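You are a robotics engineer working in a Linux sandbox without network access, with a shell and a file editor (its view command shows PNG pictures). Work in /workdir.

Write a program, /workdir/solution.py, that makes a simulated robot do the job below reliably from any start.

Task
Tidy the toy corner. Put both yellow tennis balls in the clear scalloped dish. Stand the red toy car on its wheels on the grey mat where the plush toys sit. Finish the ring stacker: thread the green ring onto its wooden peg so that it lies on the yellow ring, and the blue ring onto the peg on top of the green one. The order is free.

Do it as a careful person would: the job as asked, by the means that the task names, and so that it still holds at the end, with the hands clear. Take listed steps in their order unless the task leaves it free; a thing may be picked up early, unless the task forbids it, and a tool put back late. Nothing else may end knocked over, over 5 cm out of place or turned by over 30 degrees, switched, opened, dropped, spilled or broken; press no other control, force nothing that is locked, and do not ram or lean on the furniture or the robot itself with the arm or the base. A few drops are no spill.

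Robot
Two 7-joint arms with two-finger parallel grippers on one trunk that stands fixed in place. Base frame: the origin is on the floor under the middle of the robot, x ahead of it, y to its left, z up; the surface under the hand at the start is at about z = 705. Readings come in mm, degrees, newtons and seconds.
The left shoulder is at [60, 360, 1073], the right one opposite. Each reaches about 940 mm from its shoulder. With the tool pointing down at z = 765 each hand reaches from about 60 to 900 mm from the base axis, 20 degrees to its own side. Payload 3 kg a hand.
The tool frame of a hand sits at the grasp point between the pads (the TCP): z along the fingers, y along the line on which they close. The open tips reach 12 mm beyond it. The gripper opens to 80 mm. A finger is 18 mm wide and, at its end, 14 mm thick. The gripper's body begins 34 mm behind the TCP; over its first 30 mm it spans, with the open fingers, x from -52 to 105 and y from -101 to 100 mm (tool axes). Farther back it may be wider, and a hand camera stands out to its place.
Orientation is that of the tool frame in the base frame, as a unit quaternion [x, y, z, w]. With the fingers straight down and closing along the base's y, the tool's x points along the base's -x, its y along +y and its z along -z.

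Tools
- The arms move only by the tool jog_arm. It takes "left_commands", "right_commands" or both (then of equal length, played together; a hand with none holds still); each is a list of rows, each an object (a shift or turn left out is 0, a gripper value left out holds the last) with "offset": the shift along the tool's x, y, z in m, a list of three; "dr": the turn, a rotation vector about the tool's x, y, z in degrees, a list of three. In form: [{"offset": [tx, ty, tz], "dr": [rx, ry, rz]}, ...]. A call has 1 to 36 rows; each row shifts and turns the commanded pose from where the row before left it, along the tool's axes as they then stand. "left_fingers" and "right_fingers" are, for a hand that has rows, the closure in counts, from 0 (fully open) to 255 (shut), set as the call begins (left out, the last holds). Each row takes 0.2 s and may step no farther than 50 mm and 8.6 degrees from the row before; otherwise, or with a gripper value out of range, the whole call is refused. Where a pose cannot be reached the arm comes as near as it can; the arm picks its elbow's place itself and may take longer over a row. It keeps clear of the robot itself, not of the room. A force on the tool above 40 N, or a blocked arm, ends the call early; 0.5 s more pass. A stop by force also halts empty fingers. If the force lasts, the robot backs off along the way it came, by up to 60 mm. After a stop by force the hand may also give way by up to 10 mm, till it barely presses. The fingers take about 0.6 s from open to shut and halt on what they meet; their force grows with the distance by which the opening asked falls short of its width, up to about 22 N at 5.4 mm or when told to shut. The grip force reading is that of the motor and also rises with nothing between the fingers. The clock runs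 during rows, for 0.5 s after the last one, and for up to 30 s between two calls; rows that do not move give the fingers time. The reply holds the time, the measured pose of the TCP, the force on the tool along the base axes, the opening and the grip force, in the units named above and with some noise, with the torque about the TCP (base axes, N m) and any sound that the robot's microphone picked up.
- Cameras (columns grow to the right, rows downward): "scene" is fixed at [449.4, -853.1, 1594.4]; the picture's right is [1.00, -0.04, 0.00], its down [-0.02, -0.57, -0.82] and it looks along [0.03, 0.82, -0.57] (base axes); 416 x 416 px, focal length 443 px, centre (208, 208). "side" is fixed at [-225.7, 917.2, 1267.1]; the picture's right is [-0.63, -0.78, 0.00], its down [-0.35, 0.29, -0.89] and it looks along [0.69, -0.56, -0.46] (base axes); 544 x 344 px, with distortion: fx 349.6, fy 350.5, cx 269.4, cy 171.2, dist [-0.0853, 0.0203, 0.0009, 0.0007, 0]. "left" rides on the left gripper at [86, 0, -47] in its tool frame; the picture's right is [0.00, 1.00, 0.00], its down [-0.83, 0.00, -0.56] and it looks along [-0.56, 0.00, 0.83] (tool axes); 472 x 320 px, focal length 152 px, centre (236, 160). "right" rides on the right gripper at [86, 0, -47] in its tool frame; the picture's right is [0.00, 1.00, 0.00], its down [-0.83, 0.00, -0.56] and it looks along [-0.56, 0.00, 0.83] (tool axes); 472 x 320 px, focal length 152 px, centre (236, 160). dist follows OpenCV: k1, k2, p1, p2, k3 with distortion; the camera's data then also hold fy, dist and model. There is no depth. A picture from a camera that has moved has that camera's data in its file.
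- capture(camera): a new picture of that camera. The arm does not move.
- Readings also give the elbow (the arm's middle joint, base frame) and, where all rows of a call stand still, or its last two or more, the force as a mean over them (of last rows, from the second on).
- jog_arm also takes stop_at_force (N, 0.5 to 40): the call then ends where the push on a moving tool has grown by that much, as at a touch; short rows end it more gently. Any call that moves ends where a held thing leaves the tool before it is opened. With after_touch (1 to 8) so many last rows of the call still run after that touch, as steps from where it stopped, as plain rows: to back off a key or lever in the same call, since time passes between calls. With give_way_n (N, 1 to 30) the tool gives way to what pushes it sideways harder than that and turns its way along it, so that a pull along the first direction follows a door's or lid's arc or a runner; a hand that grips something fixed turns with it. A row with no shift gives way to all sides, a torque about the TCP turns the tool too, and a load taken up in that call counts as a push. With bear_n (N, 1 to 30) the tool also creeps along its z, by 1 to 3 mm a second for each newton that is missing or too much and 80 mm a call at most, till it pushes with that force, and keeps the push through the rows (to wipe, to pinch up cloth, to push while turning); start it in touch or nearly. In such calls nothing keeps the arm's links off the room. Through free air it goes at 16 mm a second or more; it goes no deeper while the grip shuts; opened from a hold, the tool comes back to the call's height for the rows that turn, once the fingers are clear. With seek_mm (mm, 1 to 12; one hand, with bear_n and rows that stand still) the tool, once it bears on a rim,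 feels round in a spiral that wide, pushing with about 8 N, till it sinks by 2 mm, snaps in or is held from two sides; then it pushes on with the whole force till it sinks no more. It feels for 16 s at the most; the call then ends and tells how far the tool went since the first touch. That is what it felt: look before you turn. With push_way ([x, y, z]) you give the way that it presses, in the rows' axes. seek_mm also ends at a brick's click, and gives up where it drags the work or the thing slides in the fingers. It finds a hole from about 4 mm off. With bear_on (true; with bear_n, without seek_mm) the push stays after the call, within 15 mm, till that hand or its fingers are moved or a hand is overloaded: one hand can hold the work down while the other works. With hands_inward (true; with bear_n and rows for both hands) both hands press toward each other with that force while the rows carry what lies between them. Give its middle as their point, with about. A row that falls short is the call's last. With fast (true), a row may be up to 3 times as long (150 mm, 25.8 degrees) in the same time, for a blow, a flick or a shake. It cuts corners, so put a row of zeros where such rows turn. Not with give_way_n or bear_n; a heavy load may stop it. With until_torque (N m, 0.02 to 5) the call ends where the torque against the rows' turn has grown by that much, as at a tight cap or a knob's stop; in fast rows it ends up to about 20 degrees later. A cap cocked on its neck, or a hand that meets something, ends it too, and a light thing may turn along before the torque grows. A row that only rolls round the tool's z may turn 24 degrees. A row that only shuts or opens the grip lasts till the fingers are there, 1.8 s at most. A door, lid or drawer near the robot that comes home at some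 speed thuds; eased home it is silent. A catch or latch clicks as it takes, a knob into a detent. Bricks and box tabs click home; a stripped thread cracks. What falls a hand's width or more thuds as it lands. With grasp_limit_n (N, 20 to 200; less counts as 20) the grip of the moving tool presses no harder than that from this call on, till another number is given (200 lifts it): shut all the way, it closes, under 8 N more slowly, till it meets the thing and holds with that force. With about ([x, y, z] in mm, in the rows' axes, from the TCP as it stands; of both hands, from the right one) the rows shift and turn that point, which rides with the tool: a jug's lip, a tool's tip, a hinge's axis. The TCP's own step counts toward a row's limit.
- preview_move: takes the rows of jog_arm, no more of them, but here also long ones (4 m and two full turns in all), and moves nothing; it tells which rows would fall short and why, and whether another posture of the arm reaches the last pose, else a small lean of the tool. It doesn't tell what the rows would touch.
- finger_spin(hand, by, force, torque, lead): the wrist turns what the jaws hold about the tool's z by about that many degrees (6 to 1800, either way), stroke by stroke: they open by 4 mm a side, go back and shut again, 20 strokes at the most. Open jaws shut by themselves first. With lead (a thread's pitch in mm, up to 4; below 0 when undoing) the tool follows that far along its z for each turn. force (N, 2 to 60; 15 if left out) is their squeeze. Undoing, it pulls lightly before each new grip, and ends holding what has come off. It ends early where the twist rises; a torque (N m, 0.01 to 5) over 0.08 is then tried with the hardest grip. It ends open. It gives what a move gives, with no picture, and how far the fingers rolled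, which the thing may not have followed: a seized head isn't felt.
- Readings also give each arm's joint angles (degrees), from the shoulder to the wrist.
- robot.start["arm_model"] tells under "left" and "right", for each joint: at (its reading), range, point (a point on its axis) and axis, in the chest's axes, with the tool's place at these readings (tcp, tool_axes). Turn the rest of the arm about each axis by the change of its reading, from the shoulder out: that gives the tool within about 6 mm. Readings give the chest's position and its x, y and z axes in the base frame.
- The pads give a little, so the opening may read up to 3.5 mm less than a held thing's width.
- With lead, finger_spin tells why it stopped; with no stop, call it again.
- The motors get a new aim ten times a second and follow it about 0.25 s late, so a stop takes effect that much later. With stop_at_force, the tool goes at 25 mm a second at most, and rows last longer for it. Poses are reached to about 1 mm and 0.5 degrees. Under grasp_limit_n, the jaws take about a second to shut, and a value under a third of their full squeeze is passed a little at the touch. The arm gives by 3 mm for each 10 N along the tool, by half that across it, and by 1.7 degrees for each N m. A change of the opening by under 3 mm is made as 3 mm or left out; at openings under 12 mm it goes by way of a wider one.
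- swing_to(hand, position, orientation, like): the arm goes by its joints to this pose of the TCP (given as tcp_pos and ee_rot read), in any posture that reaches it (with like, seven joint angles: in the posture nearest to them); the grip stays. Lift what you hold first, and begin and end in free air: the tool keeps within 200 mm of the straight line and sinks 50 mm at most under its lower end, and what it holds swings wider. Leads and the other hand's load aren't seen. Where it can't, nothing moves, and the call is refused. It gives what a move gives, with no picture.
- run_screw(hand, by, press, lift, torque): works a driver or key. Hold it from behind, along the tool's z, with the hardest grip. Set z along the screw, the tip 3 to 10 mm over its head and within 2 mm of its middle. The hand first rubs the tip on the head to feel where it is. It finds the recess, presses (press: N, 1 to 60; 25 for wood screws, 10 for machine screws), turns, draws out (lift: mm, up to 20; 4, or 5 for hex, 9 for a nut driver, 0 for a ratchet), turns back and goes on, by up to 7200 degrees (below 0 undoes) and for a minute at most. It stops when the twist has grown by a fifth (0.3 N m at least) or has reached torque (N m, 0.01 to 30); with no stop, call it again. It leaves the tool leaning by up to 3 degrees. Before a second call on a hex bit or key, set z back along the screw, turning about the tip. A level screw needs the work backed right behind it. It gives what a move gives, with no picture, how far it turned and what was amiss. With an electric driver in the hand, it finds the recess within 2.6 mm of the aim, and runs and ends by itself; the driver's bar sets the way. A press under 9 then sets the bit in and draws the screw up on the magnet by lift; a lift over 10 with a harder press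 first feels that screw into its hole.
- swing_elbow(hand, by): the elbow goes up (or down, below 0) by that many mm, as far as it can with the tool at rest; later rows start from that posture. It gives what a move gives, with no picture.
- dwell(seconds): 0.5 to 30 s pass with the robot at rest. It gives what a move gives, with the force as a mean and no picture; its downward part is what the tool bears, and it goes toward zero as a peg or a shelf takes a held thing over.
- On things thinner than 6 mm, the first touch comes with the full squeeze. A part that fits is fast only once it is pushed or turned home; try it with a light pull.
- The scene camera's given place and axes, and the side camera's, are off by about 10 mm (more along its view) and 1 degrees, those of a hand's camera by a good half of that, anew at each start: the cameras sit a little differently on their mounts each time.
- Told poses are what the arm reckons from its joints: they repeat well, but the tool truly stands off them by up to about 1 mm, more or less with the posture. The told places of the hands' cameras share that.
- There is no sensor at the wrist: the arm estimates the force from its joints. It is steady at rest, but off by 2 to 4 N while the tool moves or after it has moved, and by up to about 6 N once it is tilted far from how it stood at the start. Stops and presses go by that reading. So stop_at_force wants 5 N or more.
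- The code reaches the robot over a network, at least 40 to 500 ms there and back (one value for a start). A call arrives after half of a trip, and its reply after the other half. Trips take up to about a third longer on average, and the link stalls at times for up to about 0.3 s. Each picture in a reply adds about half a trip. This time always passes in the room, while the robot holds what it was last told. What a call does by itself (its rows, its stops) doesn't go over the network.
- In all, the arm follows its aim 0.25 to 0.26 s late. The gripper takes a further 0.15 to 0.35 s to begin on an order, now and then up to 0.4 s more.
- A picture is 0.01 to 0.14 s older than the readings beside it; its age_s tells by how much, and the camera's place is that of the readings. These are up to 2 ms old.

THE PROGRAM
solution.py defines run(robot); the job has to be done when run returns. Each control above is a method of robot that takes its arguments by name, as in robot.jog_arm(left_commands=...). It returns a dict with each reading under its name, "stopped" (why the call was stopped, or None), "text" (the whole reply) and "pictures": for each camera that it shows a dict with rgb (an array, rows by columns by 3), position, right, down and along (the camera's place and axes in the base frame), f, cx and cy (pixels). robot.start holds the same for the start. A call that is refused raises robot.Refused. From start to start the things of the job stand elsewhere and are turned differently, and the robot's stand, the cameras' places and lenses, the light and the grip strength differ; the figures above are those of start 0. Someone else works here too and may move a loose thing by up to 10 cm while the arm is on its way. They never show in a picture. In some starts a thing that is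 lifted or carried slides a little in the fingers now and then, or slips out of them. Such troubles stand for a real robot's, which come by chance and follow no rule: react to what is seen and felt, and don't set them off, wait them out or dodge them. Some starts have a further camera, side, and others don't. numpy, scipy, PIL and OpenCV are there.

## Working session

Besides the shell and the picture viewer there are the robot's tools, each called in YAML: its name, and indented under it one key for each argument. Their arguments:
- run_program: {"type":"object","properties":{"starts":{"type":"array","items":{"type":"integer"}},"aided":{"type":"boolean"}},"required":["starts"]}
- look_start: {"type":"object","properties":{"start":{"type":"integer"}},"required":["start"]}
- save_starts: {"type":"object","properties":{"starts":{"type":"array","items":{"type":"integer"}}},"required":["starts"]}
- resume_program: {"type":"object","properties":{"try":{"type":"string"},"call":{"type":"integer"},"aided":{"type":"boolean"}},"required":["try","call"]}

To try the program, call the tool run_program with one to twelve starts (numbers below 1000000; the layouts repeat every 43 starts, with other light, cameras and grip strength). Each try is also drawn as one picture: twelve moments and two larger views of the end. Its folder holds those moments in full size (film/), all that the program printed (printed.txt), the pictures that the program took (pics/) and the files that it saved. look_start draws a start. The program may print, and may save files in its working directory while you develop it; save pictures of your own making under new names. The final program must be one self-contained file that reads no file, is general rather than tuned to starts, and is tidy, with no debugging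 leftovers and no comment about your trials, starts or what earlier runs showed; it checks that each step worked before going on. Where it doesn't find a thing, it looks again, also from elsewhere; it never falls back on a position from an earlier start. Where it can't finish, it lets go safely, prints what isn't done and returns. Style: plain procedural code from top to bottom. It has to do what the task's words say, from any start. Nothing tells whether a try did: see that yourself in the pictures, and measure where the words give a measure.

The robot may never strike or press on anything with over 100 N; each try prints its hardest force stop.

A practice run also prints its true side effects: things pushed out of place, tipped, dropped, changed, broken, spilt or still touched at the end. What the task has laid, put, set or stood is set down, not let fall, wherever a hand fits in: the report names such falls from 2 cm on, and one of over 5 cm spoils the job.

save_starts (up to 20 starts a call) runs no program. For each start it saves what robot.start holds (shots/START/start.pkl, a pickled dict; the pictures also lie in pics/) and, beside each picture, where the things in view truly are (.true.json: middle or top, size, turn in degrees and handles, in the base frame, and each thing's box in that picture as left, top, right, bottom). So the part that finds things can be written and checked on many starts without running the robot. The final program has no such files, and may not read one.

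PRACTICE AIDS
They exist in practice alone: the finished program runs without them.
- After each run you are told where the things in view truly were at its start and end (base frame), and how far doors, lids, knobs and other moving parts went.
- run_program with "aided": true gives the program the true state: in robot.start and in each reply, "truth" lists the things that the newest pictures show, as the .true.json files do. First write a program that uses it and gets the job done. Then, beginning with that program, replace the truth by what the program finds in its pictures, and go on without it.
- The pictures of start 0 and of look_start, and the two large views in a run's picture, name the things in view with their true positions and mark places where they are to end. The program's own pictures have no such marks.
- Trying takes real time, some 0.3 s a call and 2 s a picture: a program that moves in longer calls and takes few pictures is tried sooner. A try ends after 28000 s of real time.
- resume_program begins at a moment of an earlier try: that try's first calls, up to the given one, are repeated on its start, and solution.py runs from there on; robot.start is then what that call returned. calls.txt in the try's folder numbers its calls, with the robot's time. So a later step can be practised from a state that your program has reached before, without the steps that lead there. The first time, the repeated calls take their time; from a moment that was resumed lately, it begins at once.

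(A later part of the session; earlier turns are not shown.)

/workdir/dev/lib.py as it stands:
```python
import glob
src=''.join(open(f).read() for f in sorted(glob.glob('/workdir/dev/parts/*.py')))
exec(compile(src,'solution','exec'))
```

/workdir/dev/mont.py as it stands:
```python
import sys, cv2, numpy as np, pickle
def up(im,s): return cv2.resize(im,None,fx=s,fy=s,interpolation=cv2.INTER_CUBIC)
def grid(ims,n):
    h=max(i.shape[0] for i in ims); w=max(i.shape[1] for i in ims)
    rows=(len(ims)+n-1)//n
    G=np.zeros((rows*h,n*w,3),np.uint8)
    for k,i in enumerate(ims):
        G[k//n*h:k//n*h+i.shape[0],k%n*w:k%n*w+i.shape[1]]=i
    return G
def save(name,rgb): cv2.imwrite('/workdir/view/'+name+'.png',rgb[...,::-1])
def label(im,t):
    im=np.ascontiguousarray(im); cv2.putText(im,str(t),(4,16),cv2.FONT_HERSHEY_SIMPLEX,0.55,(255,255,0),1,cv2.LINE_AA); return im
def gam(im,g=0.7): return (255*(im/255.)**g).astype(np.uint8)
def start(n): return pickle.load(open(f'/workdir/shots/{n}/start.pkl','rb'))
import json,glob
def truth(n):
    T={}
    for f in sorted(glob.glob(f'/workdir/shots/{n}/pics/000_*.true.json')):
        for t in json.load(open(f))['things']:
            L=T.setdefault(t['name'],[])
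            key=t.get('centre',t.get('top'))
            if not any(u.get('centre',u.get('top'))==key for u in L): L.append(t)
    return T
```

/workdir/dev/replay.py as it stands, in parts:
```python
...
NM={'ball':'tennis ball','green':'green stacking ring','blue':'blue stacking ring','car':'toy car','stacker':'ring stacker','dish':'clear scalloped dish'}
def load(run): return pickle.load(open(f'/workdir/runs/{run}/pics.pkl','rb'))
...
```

```bash
cd /workdir/dev; python3 - <<'E'
from replay import *
for run in ('014_start105','014_start99'):
    P=load(run); last=None
    for i,p in enumerate(P):
        for u in p[3]:
            if u['name']==NM['dish']:
                cur=(tuple(u['centre']),u['yaw'])
                if cur!=last: print(run,'look',i+1,cur)
                last=cur
E
grep -n "look\|plan_pick\|jog" ../runs/014_start105/log.txt | tail -42 | head -30 | cut -c1-200
```

```text
014_start105 look 1 ((680.0, 137.0, 720.0), 164.0)
014_start105 look 34 ((682.0, 138.0, 720.0), 165.0)
014_start99 look 1 ((635.0, 150.0, 720.0), 93.0)
014_start99 look 34 ((635.0, 150.0, 720.0), 94.0)
116:  #82 t186 jog_arm r 21  p [ 678.5 -152.7  820.6] q [38, 51, -12, 82, -30, 73, -47]  F [-2.4, -0.6, -1.7] w 58.5 stopped in row 16 (right hand): the force on the tool changed by as much as was ask
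118:  #83 t188 jog_arm r 7  p [ 679.7 -152.2  808.8] q [38, 53, -12, 81, -30, 72, -46]  F [-1.6, -2.3, 0.5] w 58.5 stopped in row 5 (right hand): the force on the tool changed by as much as was asked;
121:  #84 t189 jog_arm r 1 0 p [ 679.7 -152.2  808.9] q [38, 53, -12, 81, -29, 72, -46]  F [-1.5, -2.5, 0.4] w 79.5  
122:  #85 t192 jog_arm r 10  p [ 679.2 -117.4  944.2] q [40, 44, -12, 76, -29, 86, -52]  F [-1.6, 1.0, -1.0] w 79.5  
123: #86 look 24 right bl(q0.95 d239)[-0.5 -0.1]
125:t192 plan_pick ball@[631. 403. 738.] left place c3.6 head 105 lean 15 -> [669. 171. 743.] (1.7s)
129: #90 look 25 left di(q0.49 d402)[-1.4 -1.1] ba(q0.93 d242)[ 0.9 -1.2] ca(q0.95 d314)[ 0.3 -1.1]y-0
130:t203 plan_pick ball@[631. 403. 738.] left place c3.4 head 105 lean 15 -> [679. 172. 743.] (1.9s)
131:  #91 t206 jog_arm l 1  p [634.5 389.7 890.4] q [7, 21, -7, 118, -17, 46, -62]  F [-0.5, -0.9, 0.3] w 80.1  
132:  #92 t211 jog_arm l 21  p [634.8 387.8 789.3] q [6, 33, -7, 117, -18, 35, -60]  F [-0.6, 0.8, 0.6] w 80.1  
133: #93 look 26 left ba(q0.94 d144)[ 0.7 -0.8] ca(q0.97 d248)[ 3.  -1.7]y-1
134:  #94 t214 jog_arm l 10  p [631.1 402.3 742.2] q [6, 39, -8, 116, -20, 30, -58]  F [0.3, -1.3, 0.2] w 80.1  
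135:  #95 t216 jog_arm l 1 255 p [630.9 402.1 741.5] q [6, 39, -8, 116, -20, 30, -58]  F [0.4, -1.3, 0.1] w 45.4  
137:  #96 t219 jog_arm l 5  p [642.9 344.1 760.2] q [10, 38, -6, 113, -19, 35, -54]  F [0.6, 0.4, 0.5] w 43.7  
138: #97 look 27 scene di(q0.78 d1073)[-1.4 -1.2] st(q0.47 d930)[ 0.3 -0.9] baH[ 0.6 -0.8  1.7] bl(q0.81 d883)[-0.2 -0.3] ca(q0.98 d1226)[ 0.5 -1.1]y-1 bl?(q0.81 d883)[-31.1  30.3]
139:  #98 t224 jog_arm l 13  p [670.  170.5 785.4] q [22, 43, -2, 98, -15, 49, -44]  F [-0.4, 0.3, -1.0] w 43.7  
140: #99 look 28 left di(q0.80 d168)[-0.9  1.7] baH[ 0.7 -1.4  1.9]
142:  #100 t226 jog_arm l 1  p [669.9 171.9 785.2] q [21, 43, -2, 98, -14, 48, -45]  F [-1.4, -0.3, -0.6] w 43.7  
143:  #101 t228 jog_arm l 10  p [669.6 173.2 746.7] q [21, 48, -2, 96, -15, 46, -44]  F [-0.6, 1.0, -0.6] w 43.7  
145:  #102 t229 jog_arm l 1 0 p [669.6 173.2 746.8] q [21, 48, -2, 96, -15, 46, -44]  F [-0.6, 1.0, 0.0] w 79.8  
146:  #103 t233 jog_arm l 10  p [673.2 159.9 895. ] q [21, 33, 0, 97, -14, 60, -46]  F [0.7, -1.2, -0.4] w 79.8  
147: #104 look 29 left di(q0.75 d259)[-2.3  0. ] ba(q0.94 d243)[ 0.6 -1.2] ma(q0.44 d271)@[662. 235. 705.]
148:t233 plan_pick ball@[292. 534. 738.] left place c10.2 head 180 lean 30 -> [678.  89. 743.] (1.9s)
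150: #106 look 30 left ba(q0.91 d247)[ 1. -1.]
151:t239 plan_pick ball@[292. 534. 738.] left place c9.7 head 180 lean 30 -> [679.  88. 748.] (1.8s)
152:  #107 t242 jog_arm l 1  p [319.3 534.1 884.6] q [-1, -4, -26, 153, -17, 60, -14]  F [0.1, -0.7, 1.6] w 79.8  
153:  #108 t246 jog_arm l 20  p [319.  533.9 785.8] q [3, 16, -29, 153, -8, 41, -19]  F [0.4, 0.7, 0.6] w 79.8  
154: #109 look 31 left ba(q0.94 d147)[ 0.7 -1.1]
155:  #110 t249 jog_arm l 11  p [294.1 534.4 741.9] q [0, 24, -26, 155, -5, 31, -22]  F [0.7, 1.0, 0.3] w 79.8  
156:  #111 t252 jog_arm l 1 255 p [293.7 534.6 742. ] q [0, 24, -26, 155, -5, 31, -22]  F [-0.2, 0.6, 0.6] w 44.5  
```

```bash
cd /workdir; wc -l dev/parts/*.py; cat dev/build.sh; cat dev/parts/00_head.py dev/parts/40_plan.py
```

```text
  138 dev/parts/00_head.py
  326 dev/parts/10_vision.py
  135 dev/parts/20_track.py
  210 dev/parts/30_room.py
  222 dev/parts/40_plan.py
  197 dev/parts/50_move.py
  213 dev/parts/60_jobs.py
 1441 total
#!/bin/bash
cd /workdir/dev
if [ "$1" = clean ]; then cat parts/*.py > ../solution.py; else cat parts/*.py debug.py > ../solution.py; fi
if [ "$1" = drop ]; then sed -i "s/^_DROP=0/_DROP=${2:-0.4}/" ../solution.py; fi
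python3 -m pyflakes ../solution.py 2>/dev/null | head; python3 -c "compile(open('/workdir/solution.py').read(),'s','exec')"; wc -l ../solution.py
"""Tidy the toy corner: car onto the mat, green and blue ring onto the peg, both balls into the dish.

Lengths are in mm and angles in degrees, in the base frame. A hand pose is given by a heading and a
lean: the camera side of the hand faces the heading, and the fingers lean that way from the vertical.
"""
import cv2
import numpy as np
from scipy import ndimage
from scipy.spatial.distance import cdist
from scipy.spatial.transform import Rotation, Slerp

HANDS = ("left", "right")
OTHER = {"left": "right", "right": "left"}
UP = np.array([0.0, 0.0, 1.0])
TABLE = 705.0

BALL_RADIUS = 33.0
RING_RADIUS = {"green": 36.0, "blue": 30.0}
RING_THICKNESS = 18.0
RING_SEAT = {"green": TABLE + 79.0, "blue": TABLE + 97.0}
PEG_TOP = TABLE + 143.0
DISH_RIM, DISH_HEIGHT, DISH_FLOOR = 110.0, 29.0, 4.0
CAR_BODY = [(-60, 8), (-62, 14), (-62, 31), (-47, 34), (30, 34), (59, 31), (62, 20), (61, 8)]
CAR_CABIN = [(-47, 33), (-32, 59), (-27, 61), (9, 61), (15, 59), (32, 33)]
CAR_MIDDLE, CAR_WIDTH, CAR_TRACK, CAR_AXLE, CAR_WHEEL = 31.0, 38.0, 62.0, 36.0, 16.0

# The room that each thing takes up: its height against the distance from its middle (for the car, its axis).
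BULK = {"ball": [(0, 66), (17, 62), (28, 51), (34, 33)],
        "green": [(0, 18), (37, 18)],
        "blue": [(0, 18), (31, 18)],
        "stacker": [(0, 144), (10, 144), (11, 106), (31, 106), (49, 52), (61, 20)],
        "dish": [(0, 0), (72, 0), (73, 8), (102, 30), (114, 30)],
        "car": [(0, 62), (20, 62), (24, 35), (37, 33)]}

# The furniture, measured from the free corner of the mat, which lies in the corner of the room.
TABLE_FRONT, TABLE_LEFT, BACK_WALL, LEFT_WALL = -440.0, 400.0, 425.0, 520.0
CURTAIN, PLUSH_TOYS = (-55.0, 395.0), (250.0, 115.0)

# How much of a thing's outline has to be found in a picture for it to count as seen.
LEAST_QUALITY = {"mat": 0.3, "dish": 0.42, "stacker": 0.55, "car": 0.6, "ball": 0.45, "green": 0.45, "blue": 0.55}
JOBS = {"car": "the red car is not on the mat",
        "green": "the green ring is not on the peg",
        "blue": "the blue ring is not on the peg",
        "ball": "the two tennis balls are not both in the dish"}


# ---------------------------------------------------------------- geometry

def turn_z(angle):
    angle = np.radians(angle)
    c, s, o = np.cos(angle), np.sin(angle), np.zeros_like(angle)
    return np.stack([np.stack([c, -s, o], -1), np.stack([s, c, o], -1), np.stack([o, o, o + 1], -1)], -2)


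def turn_by(vector):
    return Rotation.from_rotvec(vector).as_matrix()


def hand_rotation(heading, lean):
    lean = np.radians(lean)
    c, s, o = np.cos(lean), np.sin(lean), np.zeros_like(lean)
    return turn_z(heading) @ np.stack([np.stack([c, o, s], -1), np.stack([o, o - 1, o], -1),
                                       np.stack([s, o, -c], -1)], -2)


def cross_matrix(vectors):
    return np.cross(np.eye(3), vectors[..., None, :])


def heading_of(vector):
    return np.degrees(np.arctan2(vector[..., 1], vector[..., 0]))


def wrap(angle):
    return (angle + 180.0) % 360.0 - 180.0


def angle_between(rot, other):
    return np.degrees(Rotation.from_matrix(rot.T @ other).magnitude())


def apart(a, b):
    return np.hypot(a[..., 0] - b[..., 0], a[..., 1] - b[..., 1])


def circle(count):
    angles = np.arange(count) * 2 * np.pi / count
    return np.column_stack([np.cos(angles), np.sin(angles)])


def grid(*axes):
    return np.stack(np.meshgrid(*axes, indexing="ij"), -1).astype(float)


def lathe(profile, count=48):
    return np.array([(r * c, r * s, z) for r, z in profile for c, s in circle(count)])


def extrude(profile, low, high):
    return np.array([(x, y, z - CAR_MIDDLE) for x, z in profile for y in (low, high)], float)


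def ring_points(radius, height=0.0):
    half = RING_THICKNESS / 2
    angles = np.radians(np.linspace(-90, 90, 9))
    return lathe(zip(radius - half + half * np.cos(angles), height + half * np.sin(angles)))


def build_shapes():
    """Each shape is a list of convex coloured parts, and a list of plain parts that may hide them."""
    angles = np.radians(np.linspace(-90, 90, 21))
    wheels = [extrude(circle(14) * CAR_WHEEL + (x, CAR_WHEEL), y * CAR_WIDTH / 2, y * CAR_TRACK / 2)
              for x in (-CAR_AXLE, CAR_AXLE) for y in (-1, 1)]
    return {"ball": ([lathe(BALL_RADIUS * np.column_stack([np.cos(angles), np.sin(angles)]), 40)], []),
            "green": ([ring_points(RING_RADIUS["green"])], []),
            "blue": ([ring_points(RING_RADIUS["blue"])], []),
            "stacker": ([ring_points(54, -18), ring_points(48, 0), ring_points(42, 18)],
                        [lathe([(11, 27), (11, 102)], 10)]),
            "car": ([extrude(part, -CAR_WIDTH / 2, CAR_WIDTH / 2) for part in (CAR_BODY, CAR_CABIN)], wheels)}


SHAPES = build_shapes()
MIDDLE_HEIGHT = {"ball": BALL_RADIUS, "green": RING_THICKNESS / 2, "blue": RING_THICKNESS / 2,
                 "stacker": 43.0, "car": CAR_MIDDLE, "dish": DISH_HEIGHT}


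# How far a thing may sag in the fingers, beyond the usual margin, when it is carried over another.
SAG = {"car": 20.0, "green": 8.0, "blue": 8.0, "ball": 0.0}
RING_LEAN = 44.0
ENTRY, HOVER, WRIST = 50.0, 100.0, 207.0

MAP_CELL = 4.0
MAP = grid(np.arange(-320, 1280, MAP_CELL), np.arange(-1000, 1040, MAP_CELL))
MAP_LEVELS = (8, 14, 19, 25, 31, 36, 44, 53, 63, 68, 80, 94, 107, 125, 146, 170, 280, 430, 2000)
MAP_RADII = np.array([12, 15, 19, 24, 30, 37, 47, 56, 66, 80, 96, 120])
VOXELS = grid(np.arange(200, 1160, 8), np.arange(-904, 1000, 8), TABLE + np.arange(12, 160, 12))


# ---------------------------------------------------------------- planning

def make_grip(use, heading, lean, offset, width, give=7.0, opening=80.0, skew=0.0):
    """A way to hold a thing, in the thing's own level axes. It serves to place it, to shift it or to drag it.

    With a skew the fingers come at the thing askance, and turn it by that much as they close.
    """
    return {"use": use, "rot": hand_rotation(float(heading + skew), float(lean)), "offset": np.array(offset, float),
            "widths": (width - give, width + 4), "opening": opening, "skew": float(skew)}


def grips_for(kind):
    if kind == "ball":
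        return [make_grip("place", heading, lean, -4 * hand_rotation(heading, lean)[:, 2], 2 * BALL_RADIUS, give=38.0)
                for heading in range(0, 360, 15) for lean in (0, 15, 30, 45)]
    if kind in RING_SEAT:
        return [make_grip("place" if lean == RING_LEAN else "shift", heading, lean,
                          turn_z(heading) @ (-lean / 22, 0, 7.3), 2 * RING_RADIUS[kind])
                for lean, step in ((RING_LEAN, 10), (20, 20), (0, 20)) for heading in range(0, 360, step)]
    grips = [make_grip("place", heading, lean, turn_z(heading) @ (-3, 0, 7 + lean / 6), CAR_WIDTH)
             for heading in (0, 180) for lean in (0, 12, 24, 35, 43, 49)]
    grips += [make_grip("shift", heading, lean, turn_z(heading) @ (-3, 0, 10 + lean / 6), CAR_WIDTH, skew=skew)
              for heading in (0, 180) for lean in (24, 35, 43, 49) for skew in (-36, -27, -16, 16, 27, 36)]
    low = CAR_WHEEL + 3.5 - CAR_MIDDLE
    for end in (-1, 1):
        for lean in (21, 30, 38, 46):
            grips += [make_grip("drag", 90 + 90 * end, lean, (end * (CAR_AXLE + 4), 0, low), CAR_TRACK, skew=skew)
                      for skew in (0, -13, 13)]
            grips += [make_grip("drag", -90 * side, lean, (end * CAR_AXLE, side * 35, low), 2 * CAR_WHEEL, opening=55.0)
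                      for side in (-1, 1)]
    return grips


def grip_pose(thing, grip):
    return thing["pos"] + thing["rot"] @ grip["offset"], thing["rot"] @ grip["rot"]


def grasp_options(world, side, thing, grips, floors, haste):
    """Each grip and posture in which this arm can come down on the thing. Haste is the cost of a degree of travel."""
    arm = world["arms"][side]
    pos, rot = map(np.array, zip(*(grip_pose(thing, grip) for grip in grips)))
    hands = np.array([hand_spheres(grip["opening"]) for grip in grips])
    way = pos[:, None] - np.linspace(0, ENTRY, 4)[:, None] * rot[:, None, :, 2]
    tight = tightness(floors, place_spheres(hands[:, None], way, rot[:, None])).max(1)
    skews = np.array([grip["skew"] for grip in grips])
    turned = thing["rot"] @ turn_z(skews)
    loads = place_spheres(load_spheres(thing["kind"]), thing["pos"], turned)
    tight += np.where(skews == 0, 0, 8 + np.abs(skews) / 6 + tightness(floors, loads))
    rise = np.maximum(HOVER, lift_needed(floors, place_spheres(hands, way[:, -1], rot), 40))
    usable = np.flatnonzero(np.isfinite(tight) & (rise < 400) & (np.linalg.norm(pos - arm["points"][0], axis=1) < 950))
    if not len(usable):
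        return []
    index, angles = find_postures(arm, pos[usable], rot[usable])
    if not len(index):
        return []
    index = usable[index]
    way = np.hstack([way[index, ::3], way[index, -1:] + rise[index, None, None] * [[0.3], [0.65], [1.0]] * UP])
    postures, followed = trace(arm, angles, way, np.repeat(rot[index, None], way.shape[1], 1))
    costs = tight[index] + strain(arm, floors, postures).max(1) + haste * np.abs(postures[:, -1] - joints(world, side)).max(1)
    return [{"grip": grips[i], "angles": posture[0], "hover": posture[-1], "cost": cost, "pos": pos[i], "rot": rot[i],
             "spheres": np.vstack([place_spheres(hands[i], pos[i], rot[i]), loads[i]]), "axis": turned[i, :, 0]}
            for i, posture, cost, good in zip(index, postures, costs, followed) if good and np.isfinite(cost)]


def make_target(use, floors, places, costs, above=18.0, back=0.0):
    """Places for a thing's middle. The carry ends so far above and behind the place; floors are for the hand there."""
    return {"use": use, "floors": floors, "places": places, "costs": costs, "above": above, "back": back}


def final_target(world, thing, floors):
    """Where the thing is to end."""
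    kind = thing["kind"]
    if kind == "car":
        offsets = grid(np.arange(95, 160, 10), np.arange(105, 330, 15), [TABLE + CAR_MIDDLE]).reshape(-1, 3)
        costs = np.clip(140 - offsets[:, 0], 0, None) / 25 + np.clip(150 - offsets[:, 1], 0, None) / 25
        return make_target("place", floors, world["corner"] * (1, 1, 0) + offsets, costs)
    if kind == "ball":
        radii, angles, gaps = grid((20, 36, 48, 58, 66), np.radians(np.arange(0, 360, 15)), (1, 6, 11)).reshape(-1, 3).T
        offsets = np.column_stack([radii * np.cos(angles), radii * np.sin(angles), gaps])
        places = world["things"]["dish"]["pos"] * (1, 1, 0) + (TABLE + DISH_FLOOR + BALL_RADIUS) * UP + offsets
        costs = np.abs(radii - 38) / 12 + gaps / 3
        for other in real_things(world):
            if other is not thing and other["kind"] != "dish":
                room = apart(places, other["pos"]) - BALL_RADIUS - BULK[other["kind"]][-1][0]
                costs = costs + np.clip(13 - room, 0, None) / 2 + 100 * (room < 2)
        return make_target("place", floors, places, costs, 38.0)
    stacker = world["things"]["stacker"]
    seat = stacker["pos"] * (1, 1, 0) + RING_SEAT[kind] * UP
    floors = floor_maps(world, thing, stacker, world["things"].get("green"))
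    return make_target("place", floors, seat[None], np.zeros(1), PEG_TOP + 24 - seat[2], 80.0)


def spare_target(world, thing, floors, use, wish):
    """Free places on the table where the thing can be put down and taken anew, the nearer to the wish the better."""
    places = grid(np.arange(330, 930, 15), np.arange(-700, 800, 15), [TABLE + MIDDLE_HEIGHT[thing["kind"]]]).reshape(-1, 3)
    places = places[on_table(world, places, 110)]
    if "dish" in world["things"]:
        places = places[apart(places, world["things"]["dish"]["pos"]) > DISH_RIM]
    tight = [lift_needed(floors, np.column_stack([places, np.full(len(places), radius)])[:, None], 0) > 0
             for radius in (55, 80, 120)]
    costs = 100 * tight[0] + 3 * tight[1] + 1.5 * tight[2]
    if use == "drag":
        return make_target(use, floors, places, costs + np.clip(apart(places, wish) - 90, 0, None) / 15)
    return dict(make_target(use, floors, places, costs + apart(places, wish) / 50), taker=nearest_arm(world, wish))


def nearest_arm(world, place):
    return min(world["arms"].values(), key=lambda arm: apart(arm["points"][0], place))


def stretch_to_lift(arm, places, axes):
    """How far from the shoulder the wrist has to go to take a car that stands so by its body."""
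    toward = places - arm["points"][0]
    outward = axes * np.sign(np.sum(axes * toward, 1, keepdims=True))
    return np.linalg.norm(toward - 150 * outward + 160 * UP, axis=1)


def draw(world, costs, count):
    odds = np.exp(-(costs - costs.min()) / 2.5) + 0.02 * (costs < costs.min() + 20)
    return world["dice"].choice(len(costs), count, p=odds / odds.sum())


def plan_carry(world, side, thing, options, target, floors):
    """The cheapest of many paths on which the hand, from one of the options, brings the thing over a place."""
    arm, dice, middle, count, steps = world["arms"][side], world["dice"], thing["pos"], 4000, 33
    start_costs = np.array([option["cost"] for option in options])
    start, goal = draw(world, start_costs, count), draw(world, target["costs"], count)
    turn = np.round(dice.uniform(-1, 1, count) * dice.choice((0, 45, 110, 200), count, p=(0.1, 0.25, 0.35, 0.3)))
    bow = dice.choice((0, -0.15, 0.15, -0.35, 0.35), count, p=(0.5, 0.125, 0.125, 0.125, 0.125))
    pos, rot, angles, spheres, axes = (np.array([option[key] for option in options])
                                       for key in ("pos", "rot", "angles", "spheres", "axis"))
    again = (dice.random(count) < 0.02) & ("aim" in thing)
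    if again.any():
        place, heading = thing["aim"]
        goal[again] = np.linalg.norm(target["places"] - dice.normal(place, 5, (again.sum(), 1, 3)), axis=2).argmin(1)
        turn[again] = wrap(dice.normal(heading, 4, again.sum()) - heading_of(rot[start[again], :, 0]))
    spheres = spheres - (*middle, 0)
    ends = place_spheres(spheres[start], target["places"][goal], turn_z(turn))
    costs = start_costs[start] + target["costs"][goal] + np.abs(turn) / 70 + 2 * np.abs(bow)
    costs += tightness(target["floors"], ends[:, :-1] if thing["kind"] == "ball" else ends)
    costs += apart(target["places"][goal], middle) / 250
    dragged = target["use"] == "drag"
    if thing["kind"] == "car" and target["use"] != "place":
        axes = (turn_z(turn) @ axes[start, :, None])[..., 0]
        costs += np.clip(stretch_to_lift(target.get("taker", arm), target["places"][goal], axes) - 660, 0, None) / 9
    wrists = target["places"][goal] + (turn_z(turn) @ (pos - WRIST * rot[:, :, 2] - middle)[start, :, None])[..., 0]
    stretch = np.clip(np.linalg.norm(wrists - arm["points"][0], axis=1) - 740, 0, None) / 6
    kept = np.argsort(costs + stretch + dice.uniform(0, 6, count) - 20 * again)[:500]
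    kept = kept[costs[kept] < 90]
    if not len(kept):
        return None
    start, places, turn, bow, costs = start[kept], target["places"][goal[kept]], turn[kept], bow[kept], costs[kept]
    pos, rot, angles = pos[start], rot[start], angles[start]

    share = np.linspace(0, 1, steps)
    turns = turn_z(turn[:, None] * share)
    ahead = turn_z(heading_of(rot[:, :, 0]) + turn)[:, :, 0]
    chord = (places - target["back"] * ahead - middle) * (1, 1, 0)
    path = middle + share[:, None] * chord[:, None] + np.sin(np.pi * share)[:, None] * (bow[:, None] * np.cross(UP, chord))[:, None]
    bodies = place_spheres(spheres[start, None], path, turns)
    if dragged:
        costs += tightness(floors, bodies[:, 2:]).max(1)
    else:
        lowest = TABLE + MIDDLE_HEIGHT[thing["kind"]] + 18
        lift = np.maximum(lift_needed(floors, bodies - (0, 0, SAG[thing["kind"]], 0), 14), lowest - middle[2])
        lift[:, 0] = np.maximum(lift[:, 0], 0)
        lift[:, -1] = np.maximum(lift[:, -1], places[:, 2] + target["above"] - middle[2])
        stride = np.maximum(np.linalg.norm(chord, axis=1), 40) / (steps - 1)
        spread = np.maximum(np.abs(np.subtract.outer(np.arange(steps), np.arange(steps))) - 1, 0)
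        lift = (lift[:, None] - 1.5 * stride[:, None, None] * spread).max(2)
        path = path + np.minimum(lift, 400)[..., None] * UP
        costs += np.where(lift.max(1) < 350, (path[..., 2] - lowest).mean(1) * (stride * steps + 100) / 7000, np.inf)
        costs += (path[..., 2].max(1) - places[:, 2] - target["above"]) / 10
    costs += np.where(on_table(world, path[:, 4:], 40).all(1), 0, 10)

    rots = turns @ rot[:, None]
    path = path + (turns @ (pos - middle)[:, None, :, None])[..., 0]
    over = path[:, -1] + target["back"] * ahead
    down = places + (turns[:, -1] @ (pos - middle)[..., None])[..., 0]
    last = np.stack([over, (over + down) / 2, down, down - ENTRY * rots[:, -1, :, 2]], 1)
    postures, followed = trace(arm, angles, np.hstack([path[:, ::2], last]), np.hstack([rots[:, ::2], rots[:, [-1] * 4]]))
    costs = np.where(followed, costs + strain(arm, floors, postures).max(1), np.inf)
    best = costs.argmin()
    if not np.isfinite(costs[best]):
        return None
    return {"side": side, "option": options[start[best]], "cost": costs[best], "place": places[best],
            "path": list(zip(path[best], rots[best]))}


def choose_plan(thing, plans):
    """The cheapest plan. Later plans for the thing try its end again."""
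    plan = min(filter(None, plans), key=lambda plan: plan["cost"], default=None)
    if plan is not None:
        thing["aim"] = plan["place"], heading_of(plan["path"][-1][1][:, 0])
    return plan


def plan_pick(world, thing, haste):
    """How to take the thing: straight to where it belongs if an arm can do that, else to a handier place."""
    floors = floor_maps(world, thing)
    final = final_target(world, thing, floors)
    options = {side: grasp_options(world, side, thing, grips_for(thing["kind"]), floors, haste) for side in HANDS}
    plans = []
    for use, serving, extra in (("place", ("place",), 0), ("shift", ("place", "shift"), 12 + 8 * thing["shifts"]),
                                ("drag", ("drag",), 15 + 30 * thing["shifts"])):
        for side in 3 * HANDS:
            usable = [option for option in options[side] if option["grip"]["use"] in serving]
            if not usable or any(plan["cost"] < extra + min(option["cost"] for option in usable) + 3 for plan in plans):
                continue
            wish = thing["pos"] if use == "drag" else final["places"][final["costs"].argmin()]
            wish = wish + world["dice"].normal(0, 10 + 25 * thing["shifts"], 3)
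            target = final if use == "place" else spare_target(world, thing, floors, use, wish)
            plan = plan_carry(world, side, thing, usable, target, floors)
            if plan is not None:
                plans.append(dict(plan, cost=plan["cost"] + extra, use=use, wish=wish))
    return choose_plan(thing, plans)


def in_dish(world, ball):
    return "dish" in world["things"] and apart(ball["pos"], world["things"]["dish"]["pos"]) < DISH_RIM - 25
```

```bash
cd /workdir; cat dev/parts/50_move.py dev/parts/60_jobs.py
```

```text
# ---------------------------------------------------------------- moving

def send(world, tool, **arguments):
    """Make a call and keep its readings. Returns why it ended early, or None."""
    robot, load = world["robot"], world["load"]
    try:
        world["reading"] = getattr(robot, tool)(**arguments)
    except robot.Refused as refusal:
        return str(refusal) or "refused"
    stopped = world["reading"]["stopped"]
    if stopped and "left the tool" in stopped:
        world["reading"] = robot.dwell(seconds=0.8)
    if load is not None:
        pos, rot = hand_pose(world, load["side"])
        load["thing"].update(pos=pos + rot @ load["pos"], rot=rot @ load["rot"])
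    return stopped


def set_fingers(world, side, opening):
    if abs(world["reading"][side + "_width"] - opening) > 2:
        send(world, "jog_arm", **{side + "_commands": [{}], side + "_fingers": round(255 * (1 - opening / 80))})


def glide(world, side, poses, stride=16.0, **options):
    """Move the tool evenly along straight pieces through the poses. Tells whether it got to the end."""
    positions, rots = map(np.array, zip(hand_pose(world, side), *poses))
    turns = np.degrees(Rotation.from_matrix(rots[:-1].swapaxes(1, 2) @ rots[1:]).magnitude())
    times = np.r_[0, np.cumsum(np.maximum(np.linalg.norm(np.diff(positions, axis=0), axis=1) / stride, turns / 5) + 1e-4)]
    ticks = np.linspace(0, times[-1], int(times[-1]) + 2)[1:]
    positions = np.column_stack([np.interp(ticks, times, axis) for axis in positions.T])
    points = list(zip(positions, Slerp(times, Rotation.from_matrix(rots))(ticks).as_matrix()))
    while points:
        part, points = [hand_pose(world, side)] + points[:36], points[36:]
        rows = [{"offset": ((end - start) @ before / 1000).tolist(),
                 "dr": Rotation.from_matrix(before.T @ after).as_rotvec(degrees=True).tolist()}
                for (start, before), (end, after) in zip(part, part[1:])]
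        stopped = send(world, "jog_arm", **{side + "_commands": rows}, **options)
        pos, rot = hand_pose(world, side)
        if stopped or np.linalg.norm(pos - part[-1][0]) > 6 or angle_between(rot, part[-1][1]) > 3:
            return False
    return True


def back_away(world, side, rise=HOVER):
    """Draw the fingers back along themselves, then lift the hand."""
    pos, rot = hand_pose(world, side)
    back = pos - ENTRY * rot[:, 2]
    return glide(world, side, [(back, rot), (back + rise * UP, rot)])


def plan_route(world, side, goal):
    """Postures that lead the empty hand to the goal, clear of the room and of the other arm."""
    arm, dice, start, count = world["arms"][side], world["dice"], joints(world, side), 240
    ends = np.array([start, goal])
    pos, rot, _, _ = forward(arm, ends)
    raised = solve_joints(arm, np.column_stack([pos[:, :2], np.maximum(pos[:, 2], TABLE + 290)]), rot, ends, 12)[0]
    inner = np.where(dice.random((count, 1, 1)) < 0.5, ends, raised)
    middle = inner.mean(1) + dice.normal(0, 1, (count, 7)) * dice.choice((0, 10, 25, 45), (count, 1))
    middle = np.clip(middle, arm["range"][0] + 15, arm["range"][1] - 15)
    routes = np.stack([np.tile(start, (count, 1)), inner[:, 0], middle, inner[:, 1], np.tile(goal, (count, 1))], 1)
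    moves = np.diff(routes, axis=1)
    postures = routes[:, :-1, None] + np.linspace(0.1, 1, 10)[:, None] * moves[:, :, None]
    spheres, floors = body_spheres(arm, postures), floor_maps(world)
    height = (spheres[..., 2] - spheres[..., 3]).min(-1) - TABLE
    gap = least_gap(spheres, body_spheres(world["arms"][OTHER[side]], joints(world, OTHER[side])))
    risk = sum(weight * ((lift_needed(floors, spheres, margin) > 0) | (height < margin + 15) | (gap < margin))
               for margin, weight in ((6, 400), (25, 8), (50, 2)))
    lengths = np.linalg.norm(moves, axis=2)
    costs = ((1 + risk.mean(2)) * lengths).sum(1)
    best = costs.argmin()
    if (risk[best] * (lengths[best] > 1)[:, None] >= 400).sum() > 2:
        return None
    straight = np.allclose(routes[best, 2], inner[best].mean(0))
    return [posture for index, posture in enumerate(routes[best]) if not (straight and index == 2)]


def travel(world, side, goal):
    """Swing the arm to a posture, in legs that are short enough to stay on the planned way."""
    route = plan_route(world, side, goal)
    if route is None:
        return False
    for start, end in zip(route, route[1:]):
        legs = int(np.ceil(np.abs(end - start).max() / 65 - 0.01))
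        for leg in range(legs):
            angles = start + (end - start) * (leg + 1) / legs
            pos, rot, _, _ = forward(world["arms"][side], angles)
            stopped = send(world, "swing_to", hand=side, position=pos.tolist(),
                           orientation=Rotation.from_matrix(rot).as_quat().tolist(), like=angles.tolist())
            if stopped or np.abs(joints(world, side) - angles).max() > 50:
                return False
    return True


def choose_rest_postures(world):
    """Each arm waits high up in front of its own shoulder, away from the wall."""
    wall = hand_pose(world, "left")[0][1] + 210 if world["corner"] is None else world["corner"][1] + LEFT_WALL
    for side, y in (("left", min(480.0, wall - 210)), ("right", -500.0)):
        arm = world["arms"][side]
        _, angles = find_postures(arm, np.array([[360.0, y, TABLE + 390]]), hand_rotation(180.0, 0.0)[None])
        arm["rest"] = angles[np.abs(angles[:, [2, 4, 6]]).sum(1).argmin()]
        world["arms"][OTHER[side]]["neighbour"] = body_spheres(arm, arm["rest"])


def park(world, side):
    arm = world["arms"][side]
    if np.linalg.norm(hand_pose(world, side)[0] - forward(arm, arm["rest"])[0]) < 40:
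        return True
    return travel(world, side, arm["rest"]) or travel(world, side, arm["rest"])


# ---------------------------------------------------------------- looking

def see_ring(world, view):
    """Measure where the held ring sits in the fingers."""
    load = world["load"]
    ring, (pos, rot) = load["thing"], hand_pose(world, load["side"])
    fits = [fit_outline(world, view, ring["kind"], ring["pos"] + rot @ slide, ring["rot"], (8.0, 8.0, 8.0))
            for slide in grid((0, -8, 8), [0], (0, -8, 8)).reshape(-1, 3)]
    fit = max(filter(None, fits), key=lambda fit: fit["quality"], default=None)
    if fit is not None and fit["quality"] > 0.5:
        load["pos"], ring["pos"] = (fit["pos"] - pos) @ rot, fit["pos"]


def look(world, camera):
    view = make_view(world, camera, world["robot"].capture(camera=camera)["pictures"][camera])
    if world["load"] is not None:
        thing = world["load"]["thing"]
        if camera == world["load"]["side"] and thing["kind"] in RING_SEAT:
            see_ring(world, view)
        held = silhouette(world, view, sum(SHAPES[thing["kind"]], []), thing["pos"], thing["rot"])
        view["hidden"] |= ndimage.binary_dilation(held, iterations=6)
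    study(world, view)
    return view


def look_at(world, spot, sides=HANDS, heading=None, distance=330.0):
    """Bring a hand's camera over a spot of the table and take a picture."""
    headings, leans, slants = grid(np.arange(0, 360, 30), (34, 12), (0, 1)).reshape(-1, 3).T
    rot, floors, choices = hand_rotation(headings, leans), floor_maps(world), []
    wish = world["dice"].uniform(0, 360) if heading is None else heading
    for side in sides:
        arm = world["arms"][side]
        inward = (arm["points"][0] - spot) * (1, 1, 0) / apart(arm["points"][0], spot)
        pos = np.r_[spot[:2], TABLE + distance] + 150 * slants[:, None] * inward - rot @ (86, 0, -47)
        index, angles = find_postures(arm, pos, rot)
        costs = strain(arm, floors, angles) + 3 * slants[index] + np.abs(wrap(headings[index] - wish)) / 25
        costs += np.abs(angles - joints(world, side)).max(1) / 100
        costs += np.where(lift_needed(floors, body_spheres(arm, angles), 35) > 0, np.inf, 0)
        choices += [(cost, side, posture) for cost, posture in zip(costs, angles) if np.isfinite(cost)]
    for _, side, posture in sorted(choices, key=lambda choice: choice[0])[:2]:
        if park(world, OTHER[side]) and travel(world, side, posture):
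            return look(world, side)
    return None


def survey(world):
    """Look over the table with both hands, from several headings, which also calibrates their cameras."""
    pictures = world["robot"].start["pictures"]
    for camera in sorted(pictures, key=lambda camera: camera not in HANDS):
        study(world, make_view(world, camera, pictures[camera]))
    for side, stops in (("right", ((500, -500, 270), (650, -380, 180), (480, -260, 90))),
                        ("left", ((500, -250, 270), (660, -30, 180), (480, 150, 90)))):
        for x, y, heading in stops:
            choose_rest_postures(world)
            y += 200 if world["corner"] is None else world["corner"][1]
            look_at(world, np.array([x, min(y, 120) if side == "right" else max(y, -120), TABLE]), [side], heading)
    choose_rest_postures(world)


def search(world, kind, count=1):
    """Look over the whole table, nearest to the last mishap first, till enough things of the kind are known."""
    spots = grid((330, 560, 790), np.arange(-750, 900, 240), [TABLE]).reshape(-1, 3)
    spots = spots[on_table(world, spots)]
    spots = spots[np.argsort(apart(spots, world["mishap"]))]
    for spot in [world["mishap"], *spots[:14]]:
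        if sum(track["kind"] == kind for track in world["tracks"]) >= count:
            return True
        look_at(world, spot)
        look(world, "scene")
    return False


def forget(world, thing):
    world["tracks"] = [track for track in world["tracks"] if track is not thing]
    world["mishap"] = thing["pos"]
    rank_tracks(world)


def check_on(world, thing):
    """Look at the thing from near by, twice if need be. If it isn't there, forget it."""
    for distance in (270.0, 340.0):
        if not thing["checked"]:
            look_at(world, thing["pos"], distance=distance)
    if not thing["checked"]:
        forget(world, thing)


# ---------------------------------------------------------------- handling

def approach(world, thing):
    """Bring a hand over the thing, planning anew after each look till the plan fits where the hand is."""
    looked = None
    for haste in (0.01, 0.08, 0.08, 0.08):
        plan = plan_pick(world, thing, haste)
        if plan is None:
            look_at(world, thing["pos"])
            return None
        side, hover = plan["side"], plan["option"]["hover"]
        pos, rot, _, _ = forward(world["arms"][side], hover)
        if looked == side and np.abs(joints(world, side) - hover).max() < 35 and apart(pos, hand_pose(world, side)[0]) < 40:
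            return plan if glide(world, side, [(pos, rot)]) else None
        set_fingers(world, side, 80)
        if not (park(world, OTHER[side]) and travel(world, side, hover)):
            continue
        if look(world, side) is not thing["view"]:
            thing["checked"] = False
            return None
        looked = side
    return None


def grasp(world, thing, plan):
    """Come down to the thing, look once more, and close the fingers on it. Tells whether it is held."""
    side, option = plan["side"], plan["option"]
    grip = option["grip"]
    set_fingers(world, side, grip["opening"])
    arrived = glide(world, side, [(option["pos"] - ENTRY * option["rot"][:, 2], option["rot"])], 5.0, stop_at_force=8)
    seen = arrived and look(world, side) is thing["view"]
    pos, rot = grip_pose(thing, grip)
    if not seen or np.linalg.norm(pos - option["pos"]) > 12 or angle_between(rot, option["rot"]) > 12:
        glide(world, side, [forward(world["arms"][side], option["hover"])[:2]])
        return False
    glide(world, side, [(pos - 0.8 * ENTRY * rot[:, 2], rot), (pos, rot)], 5.0, stop_at_force=6)
    if np.linalg.norm(hand_pose(world, side)[0] - pos) < 4:
        set_fingers(world, side, 0)
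        if grip["widths"][0] < world["reading"][side + "_width"] < grip["widths"][1]:
            tcp, tool = hand_pose(world, side)
            thing["rot"] = thing["rot"] @ turn_z(grip["skew"])
            world["load"] = {"side": side, "thing": thing, "grip": grip,
                             "pos": (thing["pos"] - tcp) @ tool * (1, 0, 1), "rot": rot.T @ thing["rot"]}
            return True
    set_fingers(world, side, grip["opening"])
    back_away(world, side)
    thing["checked"] = False
    return False


def holding(world):
    load = world["load"]
    return world["reading"][load["side"] + "_width"] > load["grip"]["widths"][0] - 6


def carry(world, use, wish):
    """Bring the held thing over its target and look at both. Returns the place to lower it to, or None."""
    load = world["load"]
    side, thing, place, paused = load["side"], load["thing"], None, False
    for _ in range(7):
        floors = floor_maps(world, thing)
        target = final_target(world, thing, floors) if use == "place" else spare_target(world, thing, floors, use, wish)
        if place is not None:
            nearest = target["places"][(target["costs"] + np.linalg.norm(target["places"] - place, axis=1) / 2).argmin()]
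            if apart(nearest, place) < 20:
                return nearest
        pos, rot = hand_pose(world, side)
        spheres = np.vstack([place_spheres(hand_spheres(load["grip"]["opening"]), pos, rot),
                             place_spheres(load_spheres(thing["kind"]), thing["pos"], thing["rot"])])
        option = {"angles": joints(world, side), "cost": 0.0, "pos": pos, "rot": rot, "spheres": spheres,
                  "axis": thing["rot"][:, 0]}
        plan, place = choose_plan(thing, [plan_carry(world, side, thing, [option], target, floors) for _ in range(2)]), None
        if plan is None:
            return None
        far = [pose for pose in plan["path"] if apart(pose[0], plan["path"][-1][0]) > 170]
        pause = use == "place" and len(far) > 8 and not paused
        arrived = glide(world, side, far if pause else plan["path"], 8.0 if use == "drag" else 16.0)
        if not holding(world):
            return None
        if use == "drag":
            return thing["pos"]
        paused = paused or pause
        look(world, "scene" if pause else side)
        if arrived and not pause:
            place = plan["place"]
    return None


def lower(world, place):
    """Centre the held thing over the place and lower it till it bears there. If it doesn't, lift it again."""
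    side, thing = world["load"]["side"], world["load"]["thing"]
    is_ring, is_soft = thing["kind"] in RING_SEAT, thing["kind"] == "ball"
    for second in (False, True)[:1 + is_ring]:
        if second and holding(world):
            look(world, side)
        pos, rot = hand_pose(world, side)
        if apart(place, thing["pos"]) > 1.0 and holding(world):
            glide(world, side, [(pos + (place - thing["pos"]) * (1, 1, 0), rot)], 12.0)
    pos, rot = hand_pose(world, side)
    bottom = pos + place - (0 if is_soft else 14) * UP - thing["pos"]
    for allowance in (5, 18 if is_ring else 24):
        if not holding(world) or (glide(world, side, [(bottom, rot)], 4.0, stop_at_force=5.5) and not is_soft):
            break
        if holding(world) and thing["pos"][2] < place[2] + allowance:
            return True
    if holding(world):
        glide(world, side, [(pos, rot)], 10.0)
    return False


def let_go(world, rest=None):
    """Open the fingers, take the hand away and look at what has become of the thing."""
    load = world["load"]
    side, thing, dropped = load["side"], load["thing"], not holding(world)
    world["load"] = None
    rest = float(rest_height(world, thing["kind"], thing["pos"])) if rest is None else rest
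    anchor_anew(world, thing, np.r_[thing["pos"][:2], rest], rest)
    thing.update(rot=turn_z(heading_of(thing["rot"][:, 0]) if thing["kind"] == "car" else 0.0), checked=False, close=None)
    set_fingers(world, side, load["grip"]["opening"])
    back_away(world, side)
    if dropped:
        send(world, "dwell", seconds=2.0)
    look(world, side)


def move_thing(world, thing):
    """One go at taking the thing and putting it where it belongs, or on the way there. Failing that, it is put aside."""
    plan = approach(world, thing)
    if plan is None or not grasp(world, thing, plan):
        return
    thing["shifts"] = 0 if plan["use"] == "place" else thing["shifts"] + 1
    for use, wish in [(plan["use"], plan["wish"])] * 3 + [("shift", None)] * 3 * (plan["use"] != "drag"):
        place = carry(world, use, thing["pos"] if wish is None else wish)
        if place is not None and (use == "drag" or lower(world, place)):
            return let_go(world, RING_SEAT.get(thing["kind"]) if use == "place" else None)
        if not holding(world):
            return let_go(world)
    pos, rot = hand_pose(world, plan["side"])
    glide(world, plan["side"], [(np.r_[pos[:2], TABLE + 10], rot)], 4.0, stop_at_force=5.5)
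    let_go(world)


# ---------------------------------------------------------------- the job

def in_place(world, thing):
    kind = thing["kind"]
    if kind == "ball":
        return in_dish(world, thing)
    if kind == "car":
        return world["corner"] is not None and (thing["pos"] - world["corner"])[:2].min() > 80
    stacker = world["things"].get("stacker")
    return stacker is not None and apart(thing["pos"], stacker["pos"]) < 15 and abs(thing["pos"][2] - RING_SEAT[kind]) < 8


def things_of(world, kind):
    return world["balls"] if kind == "ball" else [world["things"][kind]] if kind in world["things"] else []


def is_done(world, kind):
    """Whether the things of a kind have been seen where they belong. A seated blue ring hides the green one."""
    if kind == "green" and any(in_place(world, ring) for ring in things_of(world, "blue")):
        return True
    things = things_of(world, kind)
    return len(things) == 1 + (kind == "ball") and all(thing["checked"] and in_place(world, thing) for thing in things)


def work_on(world, kind):
    """Take the next step of one part of the job: find what is missing, check what is unsure, or move a thing."""
    home = {"car": "mat", "ball": "dish"}.get(kind, "stacker")
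    if not search(world, home):
        return
    things = [thing for thing in things_of(world, kind) if not (thing["checked"] and in_place(world, thing))]
    if not things:
        search(world, kind, 1 + (kind == "ball"))
    elif not things[0]["checked"]:
        check_on(world, things[0])
    elif home != "mat" and not world["things"][home]["checked"]:
        check_on(world, world["things"][home])
    else:
        move_thing(world, things[world["dice"].integers(len(things))])


def make_world(robot):
    start = robot.start
    return {"robot": robot, "reading": start, "arms": {side: make_arm(start, side) for side in HANDS}, "load": None,
            "mounts": {camera: np.zeros(6) for camera in start["pictures"]}, "wood": {}, "anchors": [], "sightings": [],
            "tracks": [], "things": {}, "balls": [], "corner": None, "mishap": np.array([560.0, 0.0, TABLE]),
            "views": [], "free votes": np.zeros(VOXELS.shape[:-1], int), "full votes": np.zeros(VOXELS.shape[:-1], int),
            "dice": np.random.default_rng(0)}


def run(robot):
    world = make_world(robot)
    survey(world)
    steps, reviews = dict.fromkeys(JOBS, 0), 0
    while True:
        waiting = [kind for kind in JOBS if not is_done(world, kind) and steps[kind] < 16
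                   and (kind != "blue" or is_done(world, "green"))]
        if waiting:
            kind = min(waiting, key=lambda kind: steps[kind] // 4)
            steps[kind] += 1
            work_on(world, kind)
        elif reviews < 1:
            reviews += 1
            for thing in real_things(world):
                thing["checked"] = False
        else:
            break
    for side in HANDS:
        park(world, side)
    for kind, complaint in JOBS.items():
        if not is_done(world, kind):
            print("Not done:", complaint)
```

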